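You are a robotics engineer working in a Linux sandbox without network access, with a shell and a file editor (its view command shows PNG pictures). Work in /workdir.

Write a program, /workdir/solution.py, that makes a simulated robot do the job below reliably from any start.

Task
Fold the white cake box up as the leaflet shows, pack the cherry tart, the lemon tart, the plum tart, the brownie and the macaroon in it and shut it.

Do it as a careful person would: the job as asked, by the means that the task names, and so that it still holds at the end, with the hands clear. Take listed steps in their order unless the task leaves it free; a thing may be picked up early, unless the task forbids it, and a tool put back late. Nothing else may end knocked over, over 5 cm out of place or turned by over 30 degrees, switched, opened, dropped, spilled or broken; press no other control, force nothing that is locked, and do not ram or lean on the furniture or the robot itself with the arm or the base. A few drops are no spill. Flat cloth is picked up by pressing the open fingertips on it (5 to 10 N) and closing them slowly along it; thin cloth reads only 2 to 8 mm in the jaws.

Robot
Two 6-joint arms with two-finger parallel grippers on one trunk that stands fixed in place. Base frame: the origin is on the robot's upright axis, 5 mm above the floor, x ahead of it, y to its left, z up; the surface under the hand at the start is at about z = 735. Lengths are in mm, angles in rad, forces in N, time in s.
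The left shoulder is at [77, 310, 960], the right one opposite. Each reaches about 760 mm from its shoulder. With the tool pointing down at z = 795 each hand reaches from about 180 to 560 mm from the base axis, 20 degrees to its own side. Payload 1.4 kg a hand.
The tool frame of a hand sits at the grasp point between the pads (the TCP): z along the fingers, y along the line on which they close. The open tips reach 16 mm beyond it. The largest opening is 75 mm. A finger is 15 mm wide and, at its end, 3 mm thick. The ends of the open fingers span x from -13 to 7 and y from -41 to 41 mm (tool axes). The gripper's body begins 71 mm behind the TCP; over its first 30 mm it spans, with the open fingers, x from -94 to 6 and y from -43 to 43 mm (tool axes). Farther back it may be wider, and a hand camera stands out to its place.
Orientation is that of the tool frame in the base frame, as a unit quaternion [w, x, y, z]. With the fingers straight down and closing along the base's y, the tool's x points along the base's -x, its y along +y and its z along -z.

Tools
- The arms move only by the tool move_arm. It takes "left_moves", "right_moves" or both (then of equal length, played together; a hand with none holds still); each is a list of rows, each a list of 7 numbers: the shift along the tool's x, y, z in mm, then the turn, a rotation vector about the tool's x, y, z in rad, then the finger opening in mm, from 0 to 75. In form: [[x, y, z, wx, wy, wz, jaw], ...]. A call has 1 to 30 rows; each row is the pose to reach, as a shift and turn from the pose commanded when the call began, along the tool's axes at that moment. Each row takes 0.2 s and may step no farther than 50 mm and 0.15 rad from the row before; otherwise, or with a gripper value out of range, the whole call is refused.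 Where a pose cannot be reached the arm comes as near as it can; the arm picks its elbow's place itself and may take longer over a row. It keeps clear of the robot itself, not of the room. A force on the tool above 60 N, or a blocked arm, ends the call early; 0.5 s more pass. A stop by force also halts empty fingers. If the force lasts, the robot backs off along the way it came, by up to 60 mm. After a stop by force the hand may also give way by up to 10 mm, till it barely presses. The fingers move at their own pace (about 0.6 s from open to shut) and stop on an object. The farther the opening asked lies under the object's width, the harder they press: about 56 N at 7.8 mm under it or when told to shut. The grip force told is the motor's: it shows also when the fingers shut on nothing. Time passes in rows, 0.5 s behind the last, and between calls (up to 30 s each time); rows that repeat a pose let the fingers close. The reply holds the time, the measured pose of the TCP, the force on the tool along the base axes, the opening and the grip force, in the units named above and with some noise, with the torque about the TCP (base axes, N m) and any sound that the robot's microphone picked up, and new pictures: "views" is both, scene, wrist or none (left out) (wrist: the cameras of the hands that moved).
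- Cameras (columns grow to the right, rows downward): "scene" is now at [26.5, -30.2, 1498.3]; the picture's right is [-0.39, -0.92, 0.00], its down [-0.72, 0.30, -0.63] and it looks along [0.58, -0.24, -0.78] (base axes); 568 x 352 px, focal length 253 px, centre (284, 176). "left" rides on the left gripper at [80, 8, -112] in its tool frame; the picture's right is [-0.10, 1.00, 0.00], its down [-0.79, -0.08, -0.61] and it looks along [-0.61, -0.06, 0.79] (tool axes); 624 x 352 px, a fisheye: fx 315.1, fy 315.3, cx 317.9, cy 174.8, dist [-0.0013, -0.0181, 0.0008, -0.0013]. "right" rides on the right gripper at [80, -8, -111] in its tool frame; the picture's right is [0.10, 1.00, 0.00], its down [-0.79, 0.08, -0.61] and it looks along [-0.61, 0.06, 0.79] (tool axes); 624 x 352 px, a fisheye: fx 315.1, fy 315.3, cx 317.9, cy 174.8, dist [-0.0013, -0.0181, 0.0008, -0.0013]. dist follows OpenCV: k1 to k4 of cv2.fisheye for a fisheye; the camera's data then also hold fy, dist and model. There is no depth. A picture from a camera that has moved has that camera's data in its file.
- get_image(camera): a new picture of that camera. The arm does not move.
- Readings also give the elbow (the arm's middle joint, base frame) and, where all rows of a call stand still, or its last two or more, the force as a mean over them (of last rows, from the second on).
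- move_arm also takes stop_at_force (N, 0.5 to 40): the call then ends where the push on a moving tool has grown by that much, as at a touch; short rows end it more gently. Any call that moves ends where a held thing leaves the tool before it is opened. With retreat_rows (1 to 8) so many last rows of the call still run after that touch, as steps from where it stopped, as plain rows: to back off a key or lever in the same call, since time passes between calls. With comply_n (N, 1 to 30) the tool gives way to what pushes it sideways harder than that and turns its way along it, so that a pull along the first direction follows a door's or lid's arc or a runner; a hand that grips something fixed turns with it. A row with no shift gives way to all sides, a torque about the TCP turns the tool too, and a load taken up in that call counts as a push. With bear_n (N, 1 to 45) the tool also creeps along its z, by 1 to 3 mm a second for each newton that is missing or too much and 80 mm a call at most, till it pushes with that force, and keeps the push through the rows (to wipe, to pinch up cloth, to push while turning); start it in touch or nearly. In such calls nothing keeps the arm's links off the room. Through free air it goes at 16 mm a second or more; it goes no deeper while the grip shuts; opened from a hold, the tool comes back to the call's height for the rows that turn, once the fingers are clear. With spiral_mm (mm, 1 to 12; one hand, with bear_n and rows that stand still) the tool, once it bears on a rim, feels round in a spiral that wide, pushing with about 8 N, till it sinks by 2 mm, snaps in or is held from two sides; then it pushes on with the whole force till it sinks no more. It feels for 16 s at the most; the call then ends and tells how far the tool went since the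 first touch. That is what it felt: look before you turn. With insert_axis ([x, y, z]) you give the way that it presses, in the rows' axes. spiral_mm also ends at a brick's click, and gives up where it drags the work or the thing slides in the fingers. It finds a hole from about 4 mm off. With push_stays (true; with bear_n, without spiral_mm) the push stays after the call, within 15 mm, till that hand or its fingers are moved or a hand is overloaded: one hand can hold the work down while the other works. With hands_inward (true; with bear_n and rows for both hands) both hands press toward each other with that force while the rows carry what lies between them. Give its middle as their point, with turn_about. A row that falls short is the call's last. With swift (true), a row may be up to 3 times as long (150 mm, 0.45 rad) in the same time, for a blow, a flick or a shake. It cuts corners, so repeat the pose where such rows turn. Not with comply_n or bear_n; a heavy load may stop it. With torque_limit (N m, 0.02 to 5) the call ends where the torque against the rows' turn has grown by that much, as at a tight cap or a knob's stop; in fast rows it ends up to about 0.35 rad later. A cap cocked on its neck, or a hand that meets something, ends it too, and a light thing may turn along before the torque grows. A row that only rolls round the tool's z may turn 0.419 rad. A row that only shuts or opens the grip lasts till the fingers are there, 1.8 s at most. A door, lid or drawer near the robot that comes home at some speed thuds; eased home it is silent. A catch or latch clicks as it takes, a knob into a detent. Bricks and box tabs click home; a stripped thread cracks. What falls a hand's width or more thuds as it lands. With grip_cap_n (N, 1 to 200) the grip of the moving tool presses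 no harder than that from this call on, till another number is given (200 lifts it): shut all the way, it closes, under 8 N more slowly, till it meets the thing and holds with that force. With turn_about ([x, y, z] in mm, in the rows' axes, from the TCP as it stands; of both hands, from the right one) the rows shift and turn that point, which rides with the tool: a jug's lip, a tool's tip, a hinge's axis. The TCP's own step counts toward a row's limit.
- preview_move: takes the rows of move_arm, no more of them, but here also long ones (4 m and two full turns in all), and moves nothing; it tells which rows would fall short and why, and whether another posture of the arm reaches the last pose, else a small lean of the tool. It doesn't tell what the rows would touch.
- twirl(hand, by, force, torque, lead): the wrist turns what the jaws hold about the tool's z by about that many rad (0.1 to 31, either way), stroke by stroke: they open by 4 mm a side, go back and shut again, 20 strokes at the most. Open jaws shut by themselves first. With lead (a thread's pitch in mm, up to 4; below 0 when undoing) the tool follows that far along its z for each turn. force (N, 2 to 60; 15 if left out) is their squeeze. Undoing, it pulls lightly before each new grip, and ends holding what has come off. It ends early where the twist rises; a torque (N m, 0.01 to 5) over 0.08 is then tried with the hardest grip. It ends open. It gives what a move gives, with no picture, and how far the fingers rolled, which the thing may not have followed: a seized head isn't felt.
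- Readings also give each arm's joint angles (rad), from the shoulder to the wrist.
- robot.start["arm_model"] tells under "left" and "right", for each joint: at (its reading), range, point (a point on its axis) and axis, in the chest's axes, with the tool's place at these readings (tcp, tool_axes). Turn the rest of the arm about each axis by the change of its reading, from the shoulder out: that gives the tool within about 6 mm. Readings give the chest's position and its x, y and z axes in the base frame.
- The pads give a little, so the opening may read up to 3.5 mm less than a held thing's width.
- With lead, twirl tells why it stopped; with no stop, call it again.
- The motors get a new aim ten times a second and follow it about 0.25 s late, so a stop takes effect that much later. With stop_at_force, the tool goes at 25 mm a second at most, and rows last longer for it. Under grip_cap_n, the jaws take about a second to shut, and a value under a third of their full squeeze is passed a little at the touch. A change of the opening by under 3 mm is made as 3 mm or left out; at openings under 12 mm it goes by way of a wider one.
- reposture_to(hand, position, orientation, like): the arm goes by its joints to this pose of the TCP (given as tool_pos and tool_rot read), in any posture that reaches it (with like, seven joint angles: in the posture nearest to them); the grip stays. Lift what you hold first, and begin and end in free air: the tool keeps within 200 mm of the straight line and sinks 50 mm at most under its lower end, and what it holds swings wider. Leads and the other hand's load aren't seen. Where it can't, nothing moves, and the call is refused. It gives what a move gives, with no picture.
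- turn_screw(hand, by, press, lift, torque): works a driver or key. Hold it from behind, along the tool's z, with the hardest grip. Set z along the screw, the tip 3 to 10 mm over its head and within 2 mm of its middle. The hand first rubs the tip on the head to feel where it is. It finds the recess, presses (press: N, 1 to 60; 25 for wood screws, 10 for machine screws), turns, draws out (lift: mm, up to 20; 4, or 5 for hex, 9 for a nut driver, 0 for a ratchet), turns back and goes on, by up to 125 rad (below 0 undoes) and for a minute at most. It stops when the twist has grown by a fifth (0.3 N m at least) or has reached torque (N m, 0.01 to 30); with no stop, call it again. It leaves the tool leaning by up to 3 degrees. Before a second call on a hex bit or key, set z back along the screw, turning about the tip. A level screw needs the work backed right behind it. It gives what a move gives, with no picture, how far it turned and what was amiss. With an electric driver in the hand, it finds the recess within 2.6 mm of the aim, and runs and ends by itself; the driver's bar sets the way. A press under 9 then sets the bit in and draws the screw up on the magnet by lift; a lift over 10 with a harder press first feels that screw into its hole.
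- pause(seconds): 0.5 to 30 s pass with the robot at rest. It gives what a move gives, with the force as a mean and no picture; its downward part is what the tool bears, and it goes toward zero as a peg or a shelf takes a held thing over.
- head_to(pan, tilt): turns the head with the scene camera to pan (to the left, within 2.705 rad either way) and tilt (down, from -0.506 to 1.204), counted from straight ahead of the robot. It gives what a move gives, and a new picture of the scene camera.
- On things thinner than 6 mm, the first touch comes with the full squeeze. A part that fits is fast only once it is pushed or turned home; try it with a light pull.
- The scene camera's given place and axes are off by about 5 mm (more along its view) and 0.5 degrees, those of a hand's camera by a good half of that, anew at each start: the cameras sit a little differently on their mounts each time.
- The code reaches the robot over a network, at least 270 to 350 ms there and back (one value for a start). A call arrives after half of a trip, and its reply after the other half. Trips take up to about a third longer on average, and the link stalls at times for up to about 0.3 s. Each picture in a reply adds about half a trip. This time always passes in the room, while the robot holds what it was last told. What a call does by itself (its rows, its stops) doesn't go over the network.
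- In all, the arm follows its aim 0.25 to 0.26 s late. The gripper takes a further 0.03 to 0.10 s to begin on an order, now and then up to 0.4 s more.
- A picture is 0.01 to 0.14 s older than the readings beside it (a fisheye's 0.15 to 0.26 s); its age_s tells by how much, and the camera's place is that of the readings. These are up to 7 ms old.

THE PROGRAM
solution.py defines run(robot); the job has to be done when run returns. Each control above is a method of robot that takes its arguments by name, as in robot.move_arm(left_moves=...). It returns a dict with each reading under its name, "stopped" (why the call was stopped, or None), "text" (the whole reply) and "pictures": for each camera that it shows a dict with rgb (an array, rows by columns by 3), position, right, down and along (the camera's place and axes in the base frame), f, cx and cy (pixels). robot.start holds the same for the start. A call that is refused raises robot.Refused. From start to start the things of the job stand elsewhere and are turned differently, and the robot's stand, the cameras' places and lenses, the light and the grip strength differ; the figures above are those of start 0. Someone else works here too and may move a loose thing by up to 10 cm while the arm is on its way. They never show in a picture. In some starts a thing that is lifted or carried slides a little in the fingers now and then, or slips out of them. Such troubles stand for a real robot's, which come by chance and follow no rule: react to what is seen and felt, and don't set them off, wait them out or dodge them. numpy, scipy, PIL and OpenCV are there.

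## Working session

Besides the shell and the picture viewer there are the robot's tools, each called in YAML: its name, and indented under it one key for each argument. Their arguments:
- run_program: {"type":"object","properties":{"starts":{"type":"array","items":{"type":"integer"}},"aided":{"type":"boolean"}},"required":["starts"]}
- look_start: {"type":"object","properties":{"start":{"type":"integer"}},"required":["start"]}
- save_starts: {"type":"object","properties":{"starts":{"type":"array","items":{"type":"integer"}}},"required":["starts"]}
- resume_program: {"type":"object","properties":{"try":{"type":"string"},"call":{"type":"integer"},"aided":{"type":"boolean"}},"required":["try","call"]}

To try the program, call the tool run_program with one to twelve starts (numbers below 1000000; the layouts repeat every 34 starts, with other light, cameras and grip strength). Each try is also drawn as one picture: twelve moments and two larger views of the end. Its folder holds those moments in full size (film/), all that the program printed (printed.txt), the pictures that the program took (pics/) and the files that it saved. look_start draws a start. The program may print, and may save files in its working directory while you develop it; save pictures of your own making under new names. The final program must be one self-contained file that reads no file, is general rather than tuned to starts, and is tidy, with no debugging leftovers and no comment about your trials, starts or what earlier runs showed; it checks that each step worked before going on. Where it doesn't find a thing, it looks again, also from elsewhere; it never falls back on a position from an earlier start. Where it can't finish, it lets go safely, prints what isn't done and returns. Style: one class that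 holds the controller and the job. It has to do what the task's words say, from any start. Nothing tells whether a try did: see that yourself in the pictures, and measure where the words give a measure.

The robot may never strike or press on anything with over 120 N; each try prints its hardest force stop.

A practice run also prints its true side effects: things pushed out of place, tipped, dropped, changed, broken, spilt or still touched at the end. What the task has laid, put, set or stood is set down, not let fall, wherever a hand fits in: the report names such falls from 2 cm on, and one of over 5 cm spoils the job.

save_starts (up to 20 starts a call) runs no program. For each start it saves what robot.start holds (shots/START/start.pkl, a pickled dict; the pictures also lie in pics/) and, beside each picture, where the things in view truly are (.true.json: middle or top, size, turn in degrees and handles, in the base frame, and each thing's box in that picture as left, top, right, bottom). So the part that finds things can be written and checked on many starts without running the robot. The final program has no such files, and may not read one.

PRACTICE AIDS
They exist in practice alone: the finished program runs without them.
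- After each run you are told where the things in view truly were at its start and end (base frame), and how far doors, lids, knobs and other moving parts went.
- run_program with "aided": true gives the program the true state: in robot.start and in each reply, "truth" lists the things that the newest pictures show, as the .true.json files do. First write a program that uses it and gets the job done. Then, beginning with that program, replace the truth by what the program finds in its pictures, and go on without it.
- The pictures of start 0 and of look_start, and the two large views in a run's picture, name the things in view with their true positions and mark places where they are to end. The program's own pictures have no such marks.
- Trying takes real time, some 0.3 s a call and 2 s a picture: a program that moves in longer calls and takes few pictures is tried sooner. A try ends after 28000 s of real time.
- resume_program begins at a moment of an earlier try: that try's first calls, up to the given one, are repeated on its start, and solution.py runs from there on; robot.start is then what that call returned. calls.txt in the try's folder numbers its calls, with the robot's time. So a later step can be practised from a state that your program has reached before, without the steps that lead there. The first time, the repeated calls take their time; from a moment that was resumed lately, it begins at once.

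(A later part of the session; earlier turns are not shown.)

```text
truly, parts that move: white cake box right front ear turns from 90 (shut) to 0 (open) degrees: -0 at the start, -19.5 to 0.9 on the way, -4.6 at the end; white cake box right side turns from 90 (shut) to 0 (open) degrees: -0 at the start, -0 to 144.9 on the way, 82.7 at the end; white cake box front wall turns from 90 (shut) to 0 (open) degrees: -0.1 at the start, -0.1 to 4.1 on the way, 0 at the end; white cake box wall top turns from 90 (shut) to 0 (open) degrees: 0 at the start, 0 to 135.4 on the way, 80.2 at the end; white cake box inner wall turns from 90 (shut) to 0 (open) degrees: 0 at the start, -1.2 to 14.5 on the way, 1.5 at the end; white cake box right back ear turns from 90 (shut) to 0 (open) degrees: 0 at the start, -19.5 to 172 on the way, 88.6 at the end; white cake box back wall turns from 90 (shut) to 0 (open) degrees: -0 at the start, -0.1 to 0.3 on the way, -0 at the end; white cake box left front ear turns from 90 (shut) to 0 (open) degrees: -0 at the start, -22.4 to 0.7 on the way, -5.5 at the end

start 133: the program ran to its end; ended at 645 s after 159 calls; force stops 0; side effects: none; picture: runs/178_start133/film.png
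truly, at the start (base frame, mm): white cake box middle [410.0, -6.0, 733.0], turned -164.0 degrees; cherry tart middle [317.0, 403.0, 754.0], turned 107.0 degrees; white cake box inside top [411.0, -7.0, 734.0], turned -164.0 degrees; lemon tart middle [339.0, 326.0, 754.0], turned 144.0 degrees; plum tart middle [361.0, 250.0, 754.0], turned -179.0 degrees; brownie middle [255.0, 349.0, 755.0], turned 115.0 degrees; macaroon middle [280.0, 262.0, 756.0], turned 107.0 degrees; white cake box right front ear middle [268.0, 67.0, 733.0], turned to 0.0 degrees (shut 90.0, open 0.0); cooling board middle [304.0, 316.0, 737.0], turned -163.0 degrees; white cake box right side middle [297.0, -38.0, 733.0], turned to 0.0 degrees (shut 90.0, open 0.0); white cake box front wall middle [381.0, 97.0, 733.0], turned to -0.0 degrees (shut 90.0, open 0.0); white cake box wall top middle [374.0, 120.0, 733.0], turned to -0.0 degrees (shut 90.0, open 0.0); white cake box inner wall middle [368.0, 143.0, 733.0], turned to 0.0 degrees (shut 90.0, open 0.0); white cake box right back ear middle [327.0, -140.0, 733.0], turned to 0.0 degrees (shut 90.0, open 0.0); white cake box back wall middle [440.0, -109.0, 733.0], turned to -0.0 degrees (shut 90.0, open 0.0); white cake box left front ear middle [493.0, 131.0, 733.0], turned to 0.0 degrees (shut 90.0, open 0.0)
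truly, at the end (base frame, mm): white cake box middle [428.0, 6.0, 733.0], turned 177.0 degrees; cherry tart middle [317.0, 403.0, 754.0], turned 107.0 degrees; white cake box inside top [428.0, 4.0, 734.0], turned 177.0 degrees; lemon tart middle [339.0, 326.0, 754.0], turned 144.0 degrees; plum tart middle [361.0, 250.0, 754.0], turned -179.0 degrees; brownie middle [255.0, 349.0, 755.0], turned 115.0 degrees; macaroon middle [280.0, 262.0, 756.0], turned 107.0 degrees; white cake box wall top middle [433.0, 89.0, 774.0], turned to 90.5 degrees (shut 90.0, open 0.0); white cake box inner wall middle [432.0, 85.0, 753.0], turned to 88.5 degrees (shut 90.0, open 0.0); white cake box front wall middle [433.0, 92.0, 753.0], turned to 89.3 degrees (shut 90.0, open 0.0); white cake box left side middle [525.0, 1.0, 753.0], turned to 89.0 degrees (shut 90.0, open 0.0); white cake box right side middle [332.0, 10.0, 753.0], turned to 89.0 degrees (shut 90.0, open 0.0); white cake box left back ear middle [498.0, -82.0, 753.0], turned to 88.1 degrees (shut 90.0, open 0.0); white cake box right back ear middle [351.0, -75.0, 753.0], turned to 88.4 degrees (shut 90.0, open 0.0); white cake box back wall middle [423.0, -102.0, 733.0], turned to -0.1 degrees (shut 90.0, open 0.0); cooling board middle [304.0, 316.0, 737.0], turned -163.0 degrees
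truly, parts that move: white cake box right front ear turns from 90 (shut) to 0 (open) degrees: 0 at the start, -22.3 to 151.3 on the way, 89.5 at the end; white cake box right side turns from 90 (shut) to 0 (open) degrees: 0 at the start, 0 to 144 on the way, 89 at the end; white cake box front wall turns from 90 (shut) to 0 (open) degrees: -0 at the start, -0.1 to 91.4 on the way, 89.3 at the end; white cake box wall top turns from 90 (shut) to 0 (open) degrees: -0 at the start, -0.1 to 130.7 on the way, 90.5 at the end; white cake box inner wall turns from 90 (shut) to 0 (open) degrees: 0 at the start, -1.1 to 110.3 on the way, 88.5 at the end; white cake box right back ear turns from 90 (shut) to 0 (open) degrees: 0 at the start, -22.3 to 172 on the way, 88.4 at the end; white cake box back wall turns from 90 (shut) to 0 (open) degrees: -0 at the start, -0.5 to 0.3 on the way, -0.1 at the end; white cake box left front ear turns from 90 (shut) to 0 (open) degrees: 0 at the start, -12.1 to 136.6 on the way, 89.5 at the end

start 134: the program ran to its end; ended at 682 s after 149 calls; force stops 1, the hardest at 60 N; side effects: none; picture: runs/178_start134/film.png
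truly, at the start (base frame, mm): white cake box middle [437.0, -155.0, 745.0], turned -154.0 degrees; cherry tart middle [516.0, 118.0, 767.0], turned 8.0 degrees; white cake box inside top [438.0, -157.0, 747.0], turned -154.0 degrees; lemon tart middle [436.0, 108.0, 767.0], turned 45.0 degrees; plum tart middle [357.0, 98.0, 767.0], turned 82.0 degrees; brownie middle [470.0, 187.0, 768.0], turned 16.0 degrees; macaroon middle [381.0, 176.0, 768.0], turned 8.0 degrees; white cake box right front ear middle [284.0, -110.0, 745.0], turned to 0.0 degrees (shut 90.0, open 0.0); cooling board middle [431.0, 144.0, 750.0], turned 98.0 degrees; white cake box front wall middle [389.0, -59.0, 745.0], turned to -0.0 degrees (shut 90.0, open 0.0); white cake box wall top middle [379.0, -38.0, 745.0], turned to -0.0 degrees (shut 90.0, open 0.0); white cake box inner wall middle [368.0, -17.0, 745.0], turned to 0.0 degrees (shut 90.0, open 0.0); white cake box right side middle [332.0, -208.0, 745.0], turned to 0.0 degrees (shut 90.0, open 0.0); white cake box left front ear middle [493.0, -6.0, 745.0], turned to 0.0 degrees (shut 90.0, open 0.0); white cake box right back ear middle [380.0, -303.0, 745.0], turned to 0.0 degrees (shut 90.0, open 0.0); white cake box left side middle [542.0, -103.0, 745.0], turned to 0.0 degrees (shut 90.0, open 0.0)
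truly, at the end (base frame, mm): white cake box middle [405.0, -168.0, 745.0], turned -163.0 degrees; cherry tart middle [516.0, 118.0, 767.0], turned 8.0 degrees; white cake box inside top [405.0, -170.0, 747.0], turned -163.0 degrees; lemon tart middle [436.0, 108.0, 767.0], turned 45.0 degrees; plum tart middle [357.0, 98.0, 767.0], turned 82.0 degrees; brownie middle [470.0, 187.0, 768.0], turned 16.0 degrees; macaroon middle [381.0, 176.0, 768.0], turned 8.0 degrees; white cake box wall top middle [381.0, -88.0, 786.0], turned to 91.2 degrees (shut 90.0, open 0.0); white cake box inner wall middle [382.0, -92.0, 766.0], turned to 87.8 degrees (shut 90.0, open 0.0); white cake box front wall middle [380.0, -85.0, 766.0], turned to 89.3 degrees (shut 90.0, open 0.0); white cake box right side middle [312.0, -196.0, 766.0], turned to 89.1 degrees (shut 90.0, open 0.0); white cake box left side middle [497.0, -141.0, 766.0], turned to 89.1 degrees (shut 90.0, open 0.0); white cake box left back ear middle [499.0, -227.0, 766.0], turned to 90.6 degrees (shut 90.0, open 0.0); white cake box right back ear middle [358.0, -269.0, 766.0], turned to 90.0 degrees (shut 90.0, open 0.0); white cake box back wall middle [435.0, -271.0, 745.0], turned to -0.0 degrees (shut 90.0, open 0.0); cooling board middle [431.0, 144.0, 750.0], turned 98.0 degrees
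truly, parts that move: white cake box right front ear turns from 90 (shut) to 0 (open) degrees: 0 at the start, -20.2 to 150.5 on the way, 89.5 at the end; white cake box front wall turns from 90 (shut) to 0 (open) degrees: -0 at the start, -0.1 to 90.9 on the way, 89.3 at the end; white cake box wall top turns from 90 (shut) to 0 (open) degrees: -0 at the start, -0 to 129.1 on the way, 91.2 at the end; white cake box inner wall turns from 90 (shut) to 0 (open) degrees: 0 at the start, -1.1 to 109.4 on the way, 87.8 at the end; white cake box right side turns from 90 (shut) to 0 (open) degrees: 0 at the start, 0 to 145.3 on the way, 89.1 at the end; white cake box left front ear turns from 90 (shut) to 0 (open) degrees: 0 at the start, -19.4 to 144.4 on the way, 89.5 at the end; white cake box right back ear turns from 90 (shut) to 0 (open) degrees: 0 at the start, -20.5 to 172 on the way, 90 at the end; white cake box left side turns from 90 (shut) to 0 (open) degrees: 0 at the start, 0 to 145.1 on the way, 89.1 at the end

start 139: the program ran to its end; ended at 686 s after 159 calls; force stops 1, the hardest at 60 N; side effects: none; picture: runs/178_start139/film.png
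truly, at the start (base frame, mm): white cake box middle [359.0, -301.0, 733.0], turned -158.0 degrees; cherry tart middle [356.0, 164.0, 754.0], turned 152.0 degrees; white cake box inside top [360.0, -302.0, 734.0], turned -158.0 degrees; lemon tart middle [426.0, 126.0, 754.0], turned -171.0 degrees; plum tart middle [496.0, 88.0, 754.0], turned -134.0 degrees; brownie middle [352.0, 82.0, 755.0], turned 160.0 degrees; macaroon middle [431.0, 39.0, 756.0], turned 152.0 degrees; cooling board middle [409.0, 94.0, 737.0], turned -118.0 degrees; white cake box inner wall middle [301.0, -158.0, 733.0], turned to 0.0 degrees (shut 90.0, open 0.0); white cake box wall top middle [310.0, -179.0, 733.0], turned to 0.0 degrees (shut 90.0, open 0.0); white cake box front wall middle [319.0, -202.0, 733.0], turned to -0.1 degrees (shut 90.0, open 0.0); white cake box right front ear middle [210.0, -244.0, 733.0], turned to -0.0 degrees (shut 90.0, open 0.0); white cake box left front ear middle [426.0, -156.0, 733.0], turned to -0.0 degrees (shut 90.0, open 0.0); white cake box right side middle [251.0, -345.0, 733.0], turned to -0.0 degrees (shut 90.0, open 0.0); white cake box left side middle [468.0, -257.0, 733.0], turned to -0.0 degrees (shut 90.0, open 0.0); white cake box back wall middle [400.0, -400.0, 733.0], turned to -0.0 degrees (shut 90.0, open 0.0)
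truly, at the end (base frame, mm): white cake box middle [456.0, -251.0, 733.0], turned 168.0 degrees; cherry tart middle [356.0, 164.0, 754.0], turned 152.0 degrees; white cake box inside top [456.0, -253.0, 734.0], turned 168.0 degrees; lemon tart middle [426.0, 126.0, 754.0], turned -171.0 degrees; plum tart middle [496.0, 88.0, 754.0], turned -134.0 degrees; brownie middle [352.0, 82.0, 755.0], turned 160.0 degrees; macaroon middle [431.0, 39.0, 756.0], turned 152.0 degrees; white cake box wall top middle [474.0, -170.0, 774.0], turned to 91.0 degrees (shut 90.0, open 0.0); white cake box inner wall middle [473.0, -173.0, 753.0], turned to 88.0 degrees (shut 90.0, open 0.0); white cake box front wall middle [474.0, -166.0, 753.0], turned to 89.3 degrees (shut 90.0, open 0.0); white cake box right front ear middle [404.0, -155.0, 753.0], turned to 89.5 degrees (shut 90.0, open 0.0); white cake box right side middle [362.0, -231.0, 753.0], turned to 89.1 degrees (shut 90.0, open 0.0); white cake box left side middle [551.0, -272.0, 753.0], turned to 89.1 degrees (shut 90.0, open 0.0); white cake box right back ear middle [367.0, -318.0, 753.0], turned to 87.7 degrees (shut 90.0, open 0.0); white cake box left back ear middle [511.0, -349.0, 753.0], turned to 88.5 degrees (shut 90.0, open 0.0); white cake box back wall middle [434.0, -356.0, 733.0], turned to -0.0 degrees (shut 90.0, open 0.0)
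truly, parts that move: white cake box inner wall turns from 90 (shut) to 0 (open) degrees: 0 at the start, -1.1 to 109.1 on the way, 88 at the end; white cake box wall top turns from 90 (shut) to 0 (open) degrees: 0 at the start, -0.1 to 120.8 on the way, 91 at the end; white cake box front wall turns from 90 (shut) to 0 (open) degrees: -0.1 at the start, -0.1 to 90.4 on the way, 89.3 at the end; white cake box right front ear turns from 90 (shut) to 0 (open) degrees: -0 at the start, -18.4 to 145.1 on the way, 89.5 at the end; white cake box left front ear turns from 90 (shut) to 0 (open) degrees: -0 at the start, -18.2 to 152.3 on the way, 89.5 at the end; white cake box right side turns from 90 (shut) to 0 (open) degrees: -0 at the start, -0 to 142.6 on the way, 89.1 at the end; white cake box left side turns from 90 (shut) to 0 (open) degrees: -0 at the start, -0 to 142.4 on the way, 89.1 at the end; white cake box back wall turns from 90 (shut) to 0 (open) degrees: -0 at the start, -0.2 to 0.2 on the way, -0 at the end

start 143: the program ran to its end; ended at 713 s after 163 calls; force stops 0; side effects: none; picture: runs/178_start143/film.png
truly, at the start (base frame, mm): white cake box middle [479.0, -308.0, 739.0], turned 160.0 degrees; cherry tart middle [716.0, 109.0, 760.0], turned 78.0 degrees; white cake box inside top [478.0, -309.0, 740.0], turned 160.0 degrees; lemon tart middle [697.0, 31.0, 760.0], turned 115.0 degrees; plum tart middle [679.0, -47.0, 760.0], turned 152.0 degrees; brownie middle [635.0, 91.0, 761.0], turned 86.0 degrees; macaroon middle [615.0, 3.0, 762.0], turned 78.0 degrees; white cake box right side middle [369.0, -267.0, 739.0], turned to 0.0 degrees (shut 90.0, open 0.0); white cake box right front ear middle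 [407.0, -165.0, 739.0], turned to 0.0 degrees (shut 90.0, open 0.0); white cake box right back ear middle [332.0, -367.0, 739.0], turned to 0.0 degrees (shut 90.0, open 0.0); white cake box front wall middle [516.0, -207.0, 739.0], turned to -0.0 degrees (shut 90.0, open 0.0); white cake box wall top middle [524.0, -185.0, 739.0], turned to -0.0 degrees (shut 90.0, open 0.0); white cake box back wall middle [441.0, -408.0, 739.0], turned to -0.0 degrees (shut 90.0, open 0.0); white cake box inner wall middle [533.0, -163.0, 739.0], turned to 0.0 degrees (shut 90.0, open 0.0); white cake box right lid wing middle [304.0, -469.0, 739.0], turned to 0.0 degrees (shut 90.0, open 0.0); white cake box left side middle [588.0, -349.0, 739.0], turned to 0.0 degrees (shut 90.0, open 0.0)
truly, at the end (base frame, mm): white cake box middle [419.0, -153.0, 739.0], turned -167.0 degrees; cherry tart middle [687.0, 113.0, 760.0], turned 78.0 degrees; white cake box inside top [420.0, -155.0, 740.0], turned -167.0 degrees; lemon tart middle [669.0, 35.0, 760.0], turned 115.0 degrees; plum tart middle [651.0, -43.0, 760.0], turned 152.0 degrees; brownie middle [606.0, 94.0, 761.0], turned 86.0 degrees; macaroon middle [586.0, 7.0, 762.0], turned 78.0 degrees; white cake box wall top middle [400.0, -72.0, 780.0], turned to 91.3 degrees (shut 90.0, open 0.0); white cake box inner wall middle [401.0, -75.0, 759.0], turned to 87.8 degrees (shut 90.0, open 0.0); white cake box front wall middle [399.0, -68.0, 759.0], turned to 89.3 degrees (shut 90.0, open 0.0); white cake box right side middle [325.0, -175.0, 759.0], turned to 89.1 degrees (shut 90.0, open 0.0); white cake box left side middle [513.0, -131.0, 759.0], turned to 89.1 degrees (shut 90.0, open 0.0); white cake box right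 back ear middle [367.0, -251.0, 759.0], turned to 89.5 degrees (shut 90.0, open 0.0); white cake box left back ear middle [510.0, -217.0, 759.0], turned to 89.3 degrees (shut 90.0, open 0.0); white cake box back wall middle [444.0, -257.0, 739.0], turned to -0.0 degrees (shut 90.0, open 0.0); cooling board middle [633.0, 43.0, 743.0], turned 168.0 degrees
truly, parts that move: white cake box right side turns from 90 (shut) to 0 (open) degrees: 0 at the start, 0 to 146.4 on the way, 89.1 at the end; white cake box right front ear turns from 90 (shut) to 0 (open) degrees: 0 at the start, -27.9 to 149.3 on the way, 89.5 at the end; white cake box right back ear turns from 90 (shut) to 0 (open) degrees: 0 at the start, -27.9 to 172 on the way, 89.5 at the end; white cake box front wall turns from 90 (shut) to 0 (open) degrees: -0 at the start, -0.1 to 90.7 on the way, 89.3 at the end; white cake box wall top turns from 90 (shut) to 0 (open) degrees: -0 at the start, -0 to 126.4 on the way, 91.3 at the end; white cake box back wall turns from 90 (shut) to 0 (open) degrees: -0 at the start, -0.1 to 0.2 on the way, -0 at the end; white cake box inner wall turns from 90 (shut) to 0 (open) degrees: 0 at the start, -0.9 to 110.7 on the way, 87.8 at the end; white cake box right lid wing turns from 90 (shut) to 0 (open) degrees: 0 at the start, 0 to 0.1 on the way, 0.1 at the end

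start 152: the program ran to its end; ended at 752 s after 177 calls; force stops 0; side effects: none; picture: runs/178_start152/film.png
truly, at the start (base frame, mm): white cake box middle [495.0, -22.0, 750.0], turned -178.0 degrees; cherry tart middle [531.0, 290.0, 771.0], turned -25.0 degrees; white cake box inside top [495.0, -24.0, 751.0], turned -178.0 degrees; lemon tart middle [459.0, 325.0, 771.0], turned 12.0 degrees; plum tart middle [388.0, 360.0, 771.0], turned 49.0 degrees; brownie middle [532.0, 373.0, 772.0], turned -17.0 degrees; macaroon middle [451.0, 412.0, 773.0], turned -25.0 degrees; white cake box right side middle [378.0, -26.0, 750.0], turned to 0.0 degrees (shut 90.0, open 0.0); white cake box right front ear middle [374.0, 83.0, 750.0], turned to 0.0 degrees (shut 90.0, open 0.0); white cake box right back ear middle [382.0, -133.0, 750.0], turned to 0.0 degrees (shut 90.0, open 0.0); cooling board middle [475.0, 359.0, 754.0], turned 65.0 degrees; white cake box front wall middle [491.0, 85.0, 750.0], turned to -0.0 degrees (shut 90.0, open 0.0); white cake box right lid wing middle [395.0, -238.0, 750.0], turned to 0.0 degrees (shut 90.0, open 0.0); white cake box back wall middle [499.0, -129.0, 750.0], turned to -0.0 degrees (shut 90.0, open 0.0); white cake box wall top middle [490.0, 109.0, 750.0], turned to -0.0 degrees (shut 90.0, open 0.0); white cake box inner wall middle [489.0, 132.0, 750.0], turned to 0.0 degrees (shut 90.0, open 0.0)
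truly, at the end (base frame, mm): white cake box middle [458.0, -87.0, 750.0], turned -165.0 degrees; cherry tart middle [531.0, 290.0, 771.0], turned -25.0 degrees; white cake box inside top [458.0, -89.0, 752.0], turned -165.0 degrees; lemon tart middle [459.0, 325.0, 771.0], turned 12.0 degrees; plum tart middle [388.0, 360.0, 771.0], turned 49.0 degrees; brownie middle [532.0, 373.0, 772.0], turned -17.0 degrees; macaroon middle [451.0, 412.0, 773.0], turned -25.0 degrees; white cake box wall top middle [435.0, -7.0, 791.0], turned to 90.4 degrees (shut 90.0, open 0.0); white cake box inner wall middle [436.0, -10.0, 771.0], turned to 88.6 degrees (shut 90.0, open 0.0); white cake box front wall middle [434.0, -3.0, 771.0], turned to 89.3 degrees (shut 90.0, open 0.0); white cake box right side middle [364.0, -113.0, 771.0], turned to 89.0 degrees (shut 90.0, open 0.0); white cake box left side middle [551.0, -61.0, 771.0], turned to 89.0 degrees (shut 90.0, open 0.0); white cake box right back ear middle [409.0, -187.0, 771.0], turned to 89.9 degrees (shut 90.0, open 0.0); white cake box left back ear middle [551.0, -148.0, 771.0], turned to 89.3 degrees (shut 90.0, open 0.0); white cake box back wall middle [486.0, -191.0, 750.0], turned to -0.0 degrees (shut 90.0, open 0.0); white cake box lid middle [513.0, -289.0, 750.0], turned to 0.0 degrees (shut 90.0, open 0.0)
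truly, parts that move: white cake box right side turns from 90 (shut) to 0 (open) degrees: 0 at the start, 0 to 149.4 on the way, 89 at the end; white cake box right front ear turns from 90 (shut) to 0 (open) degrees: 0 at the start, -38.9 to 150.3 on the way, 89.5 at the end; white cake box right back ear turns from 90 (shut) to 0 (open) degrees: 0 at the start, -38.9 to 171.9 on the way, 89.9 at the end; white cake box front wall turns from 90 (shut) to 0 (open) degrees: -0 at the start, -0.1 to 90.8 on the way, 89.3 at the end; white cake box right lid wing turns from 90 (shut) to 0 (open) degrees: 0 at the start, 0 to 0 on the way, 0 at the end; white cake box back wall turns from 90 (shut) to 0 (open) degrees: -0 at the start, -0.1 to 0.1 on the way, -0 at the end; white cake box wall top turns from 90 (shut) to 0 (open) degrees: -0 at the start, -0.1 to 121.1 on the way, 90.4 at the end; white cake box inner wall turns from 90 (shut) to 0 (open) degrees: 0 at the start, -1.3 to 108.9 on the way, 88.6 at the end

start 154: the program ran to its end; ended at 822 s after 201 calls; force stops 0; side effects: cake box is still touched; cake box inner is still touched; picture: runs/178_start154/film.png
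truly, at the start (base frame, mm): white cake box middle [329.0, -169.0, 743.0], turned -171.0 degrees; cherry tart middle [475.0, 95.0, 765.0], turned -101.0 degrees; white cake box inside top [330.0, -171.0, 745.0], turned -171.0 degrees; lemon tart middle [491.0, 173.0, 765.0], turned -64.0 degrees; plum tart middle [508.0, 251.0, 765.0], turned -27.0 degrees; brownie middle [556.0, 115.0, 766.0], turned -93.0 degrees; macaroon middle [574.0, 203.0, 766.0], turned -101.0 degrees; white cake box front wall middle [312.0, -63.0, 743.0], turned to -0.0 degrees (shut 90.0, open 0.0); white cake box wall top middle [308.0, -40.0, 743.0], turned to -0.0 degrees (shut 90.0, open 0.0); white cake box inner wall middle [304.0, -17.0, 743.0], turned to 0.0 degrees (shut 90.0, open 0.0); white cake box left front ear middle [427.0, -43.0, 743.0], turned to 0.0 degrees (shut 90.0, open 0.0); white cake box right front ear middle [196.0, -81.0, 743.0], turned to -0.0 degrees (shut 90.0, open 0.0); white cake box left side middle [445.0, -150.0, 743.0], turned to 0.0 degrees (shut 90.0, open 0.0); white cake box right side middle [214.0, -188.0, 743.0], turned to 0.0 degrees (shut 90.0, open 0.0); white cake box back wall middle [347.0, -275.0, 743.0], turned to -0.0 degrees (shut 90.0, open 0.0); white cake box left back ear middle [462.0, -255.0, 743.0], turned to 0.0 degrees (shut 90.0, open 0.0)
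truly, at the end (base frame, mm): white cake box middle [372.0, -195.0, 743.0], turned -174.0 degrees; cherry tart middle [475.0, 95.0, 765.0], turned -101.0 degrees; white cake box inside top [372.0, -196.0, 745.0], turned -174.0 degrees; lemon tart middle [491.0, 173.0, 765.0], turned -64.0 degrees; plum tart middle [508.0, 251.0, 765.0], turned -27.0 degrees; brownie middle [556.0, 115.0, 766.0], turned -93.0 degrees; macaroon middle [574.0, 203.0, 766.0], turned -101.0 degrees; white cake box front wall middle [363.0, -108.0, 764.0], turned to 88.3 degrees (shut 90.0, open 0.0); white cake box inner wall middle [365.0, -121.0, 766.0], turned to 73.9 degrees (shut 90.0, open 0.0); white cake box wall top middle [363.0, -111.0, 785.0], turned to 87.8 degrees (shut 90.0, open 0.0); white cake box right side middle [276.0, -205.0, 764.0], turned to 88.7 degrees (shut 90.0, open 0.0); white cake box right front ear middle [293.0, -119.0, 764.0], turned to 89.4 degrees (shut 90.0, open 0.0); white cake box right back ear middle [308.0, -285.0, 764.0], turned to 89.4 degrees (shut 90.0, open 0.0); white cake box left side middle [469.0, -185.0, 764.0], turned to 88.7 degrees (shut 90.0, open 0.0); white cake box back wall middle [383.0, -301.0, 743.0], turned to 0.0 degrees (shut 90.0, open 0.0); white cake box left back ear middle [454.0, -270.0, 764.0], turned to 89.3 degrees (shut 90.0, open 0.0)
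truly, parts that move: white cake box front wall turns from 90 (shut) to 0 (open) degrees: -0 at the start, -0.1 to 91.4 on the way, 88.3 at the end; white cake box wall top turns from 90 (shut) to 0 (open) degrees: -0 at the start, -0.1 to 123.4 on the way, 87.8 at the end; white cake box inner wall turns from 90 (shut) to 0 (open) degrees: 0 at the start, -0.9 to 76.5 on the way, 73.9 at the end; white cake box left front ear turns from 90 (shut) to 0 (open) degrees: 0 at the start, -18.6 to 147.6 on the way, 89.4 at the end; white cake box right front ear turns from 90 (shut) to 0 (open) degrees: -0 at the start, -12.7 to 148.9 on the way, 89.4 at the end; white cake box left side turns from 90 (shut) to 0 (open) degrees: 0 at the start, 0 to 144.4 on the way, 88.7 at the end; white cake box right side turns from 90 (shut) to 0 (open) degrees: 0 at the start, 0 to 140.3 on the way, 88.7 at the end; white cake box back wall turns from 90 (shut) to 0 (open) degrees: -0 at the start, -0.3 to 0.4 on the way, 0 at the end

start 136: the program ran to its end; ended at 670 s after 148 calls; force stops 0; side effects: none; picture: runs/178_start136/film.png
truly, at the start (base frame, mm): white cake box middle [455.0, -252.0, 736.0], turned 179.0 degrees; cherry tart middle [754.0, 150.0, 758.0], turned 83.0 degrees; white cake box inside top [455.0, -254.0, 738.0], turned 179.0 degrees; lemon tart middle [743.0, 71.0, 758.0], turned 120.0 degrees; plum tart middle [731.0, -8.0, 758.0], turned 157.0 degrees; brownie middle [675.0, 125.0, 759.0], turned 91.0 degrees; macaroon middle [663.0, 36.0, 759.0], turned 83.0 degrees; white cake box right front ear middle [340.0, -141.0, 736.0], turned to 0.0 degrees (shut 90.0, open 0.0); white cake box right side middle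 [338.0, -250.0, 736.0], turned to 0.0 degrees (shut 90.0, open 0.0); white cake box front wall middle [457.0, -145.0, 736.0], turned to -0.0 degrees (shut 90.0, open 0.0); white cake box wall top middle [458.0, -121.0, 736.0], turned to -0.0 degrees (shut 90.0, open 0.0); white cake box inner wall middle [458.0, -98.0, 736.0], turned to 0.0 degrees (shut 90.0, open 0.0); white cake box right back ear middle [336.0, -356.0, 736.0], turned to 0.0 degrees (shut 90.0, open 0.0); white cake box back wall middle [453.0, -359.0, 736.0], turned to -0.0 degrees (shut 90.0, open 0.0); white cake box left front ear middle [574.0, -146.0, 736.0], turned to 0.0 degrees (shut 90.0, open 0.0); white cake box right lid wing middle [343.0, -462.0, 736.0], turned to 0.0 degrees (shut 90.0, open 0.0)
truly, at the end (base frame, mm): white cake box middle [447.0, -264.0, 737.0], turned 166.0 degrees; cherry tart middle [718.0, 157.0, 758.0], turned 83.0 degrees; white cake box inside top [446.0, -265.0, 738.0], turned 166.0 degrees; lemon tart middle [708.0, 78.0, 758.0], turned 120.0 degrees; plum tart middle [697.0, -2.0, 758.0], turned 157.0 degrees; brownie middle [639.0, 131.0, 759.0], turned 91.0 degrees; macaroon middle [628.0, 42.0, 759.0], turned 83.0 degrees; white cake box wall top middle [466.0, -182.0, 777.0], turned to 91.3 degrees (shut 90.0, open 0.0); white cake box inner wall middle [466.0, -186.0, 757.0], turned to 87.8 degrees (shut 90.0, open 0.0); white cake box front wall middle [467.0, -179.0, 757.0], turned to 89.3 degrees (shut 90.0, open 0.0); white cake box right front ear middle [397.0, -166.0, 757.0], turned to 89.5 degrees (shut 90.0, open 0.0); white cake box left side middle [541.0, -287.0, 757.0], turned to 89.1 degrees (shut 90.0, open 0.0); white cake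 box right side middle [353.0, -241.0, 757.0], turned to 89.1 degrees (shut 90.0, open 0.0); white cake box left back ear middle [498.0, -362.0, 757.0], turned to 89.0 degrees (shut 90.0, open 0.0); white cake box right back ear middle [355.0, -327.0, 757.0], turned to 88.6 degrees (shut 90.0, open 0.0); white cake box back wall middle [421.0, -368.0, 737.0], turned to -0.0 degrees (shut 90.0, open 0.0)
truly, parts that move: white cake box right front ear turns from 90 (shut) to 0 (open) degrees: 0 at the start, -23.3 to 144 on the way, 89.5 at the end; white cake box right side turns from 90 (shut) to 0 (open) degrees: 0 at the start, 0 to 146.5 on the way, 89.1 at the end; white cake box front wall turns from 90 (shut) to 0 (open) degrees: -0 at the start, -0.4 to 90.9 on the way, 89.3 at the end; white cake box wall top turns from 90 (shut) to 0 (open) degrees: -0 at the start, -0.1 to 124.8 on the way, 91.3 at the end; white cake box inner wall turns from 90 (shut) to 0 (open) degrees: 0 at the start, -1.1 to 108.9 on the way, 87.8 at the end; white cake box right back ear turns from 90 (shut) to 0 (open) degrees: 0 at the start, -23.4 to 172 on the way, 88.6 at the end; white cake box back wall turns from 90 (shut) to 0 (open) degrees: -0 at the start, -0.3 to 0.1 on the way, -0 at the end; white cake box left front ear turns from 90 (shut) to 0 (open) degrees: 0 at the start, -21.8 to 151 on the way, 89.5 at the end
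```

```bash
cd /workdir/dev; W=130 N=8 ./sm.sh 178 2>&1 | head -120
```

```text
== 178_start133: slides 1
147 !! heard: click, click squeeze_home
159 END t 645 cpu 46
== 178_start134: slides 2
127 !! stopped in row 17 (left hand): the force on the tool passed its limit at 60 roll_down
137 !! heard: click, click squeeze_home
149 END t 682 cpu 90
== 178_start136: slides 2
140 !! heard: click, click squeeze_home
148 END t 669 cpu 65
== 178_start139: slides 2
136 !! stopped in row 16 (left hand): the force on the tool passed its limit at 60 roll_down
147 !! heard: click, click squeeze_home
159 END t 686 cpu 112
== 178_start143: slides 2
155 !! heard: click, click squeeze_home
163 END t 713 cpu 77
== 178_start150: slides 3
106 FAIL an ear springs back too far ['fold_ear:1419']
125 FAIL the box does not look as it should ['fold_ear:1417', 'see:2394', 'see:914']
147 FAIL an ear springs back too far ['fold_ear:1419']
166 FAIL an ear springs back too far ['fold_ear:1419']
223 FAIL a flap springs back too far ['fold_flap:1271']
266 FAIL a flap springs back too far ['fold_flap:1271']
309 FAIL a flap springs back too far ['fold_flap:1271']
350 FAIL a flap springs back too far ['fold_flap:1271']
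== 178_start152: slides 3
170 !! heard: click, click squeeze_home
177 END t 751 cpu 77
== 178_start154: slides 4
191 !! left hand out of reach, approached as far as the arm can: row 6 (row 6: the arm would meet the other arm; short by 3.0 mm a
192 !! left hand out of reach, approached as far as the arm can: row 7 (row 7: the arm would meet the other arm; short by 8.0 mm a
195 !! left hand out of reach, approached as far as the arm can: row 1 (row 1: the arm would meet the other arm; short by 24.0 mm 
195 FAIL a move ended early (out of reach) ['double_wall:1570', 'squeeze_home:1533', 'move:492']
197 !! left hand out of reach, approached as far as the arm can: row 1 (row 1: the arm would meet the other arm; short by 41.0 mm 
198 !! right hand out of reach, approached as far as the arm can: row 2 (row 2: the arm would meet the other arm; short by 13.0 mm
199 FAIL there is no clear way for the right hand ['look_again:2312', 'park:638', 'travel:626', 'route:621']
200 FAIL there is no clear way for the left hand ['look_again:2312', 'park:638', 'travel:626', 'route:621']
== 178_start160: slides 1
131 !! heard: click, click squeeze_home
139 END t 613 cpu 60
== 178_start161: slides 4
218 FAIL the box cannot be slid to where the arms reach it ['make_room:2408', 'make_room:1823', 'slide:2410', 'slide:1710']
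235 !! heard: click, click squeeze_home
243 END t 1081 cpu 117
```

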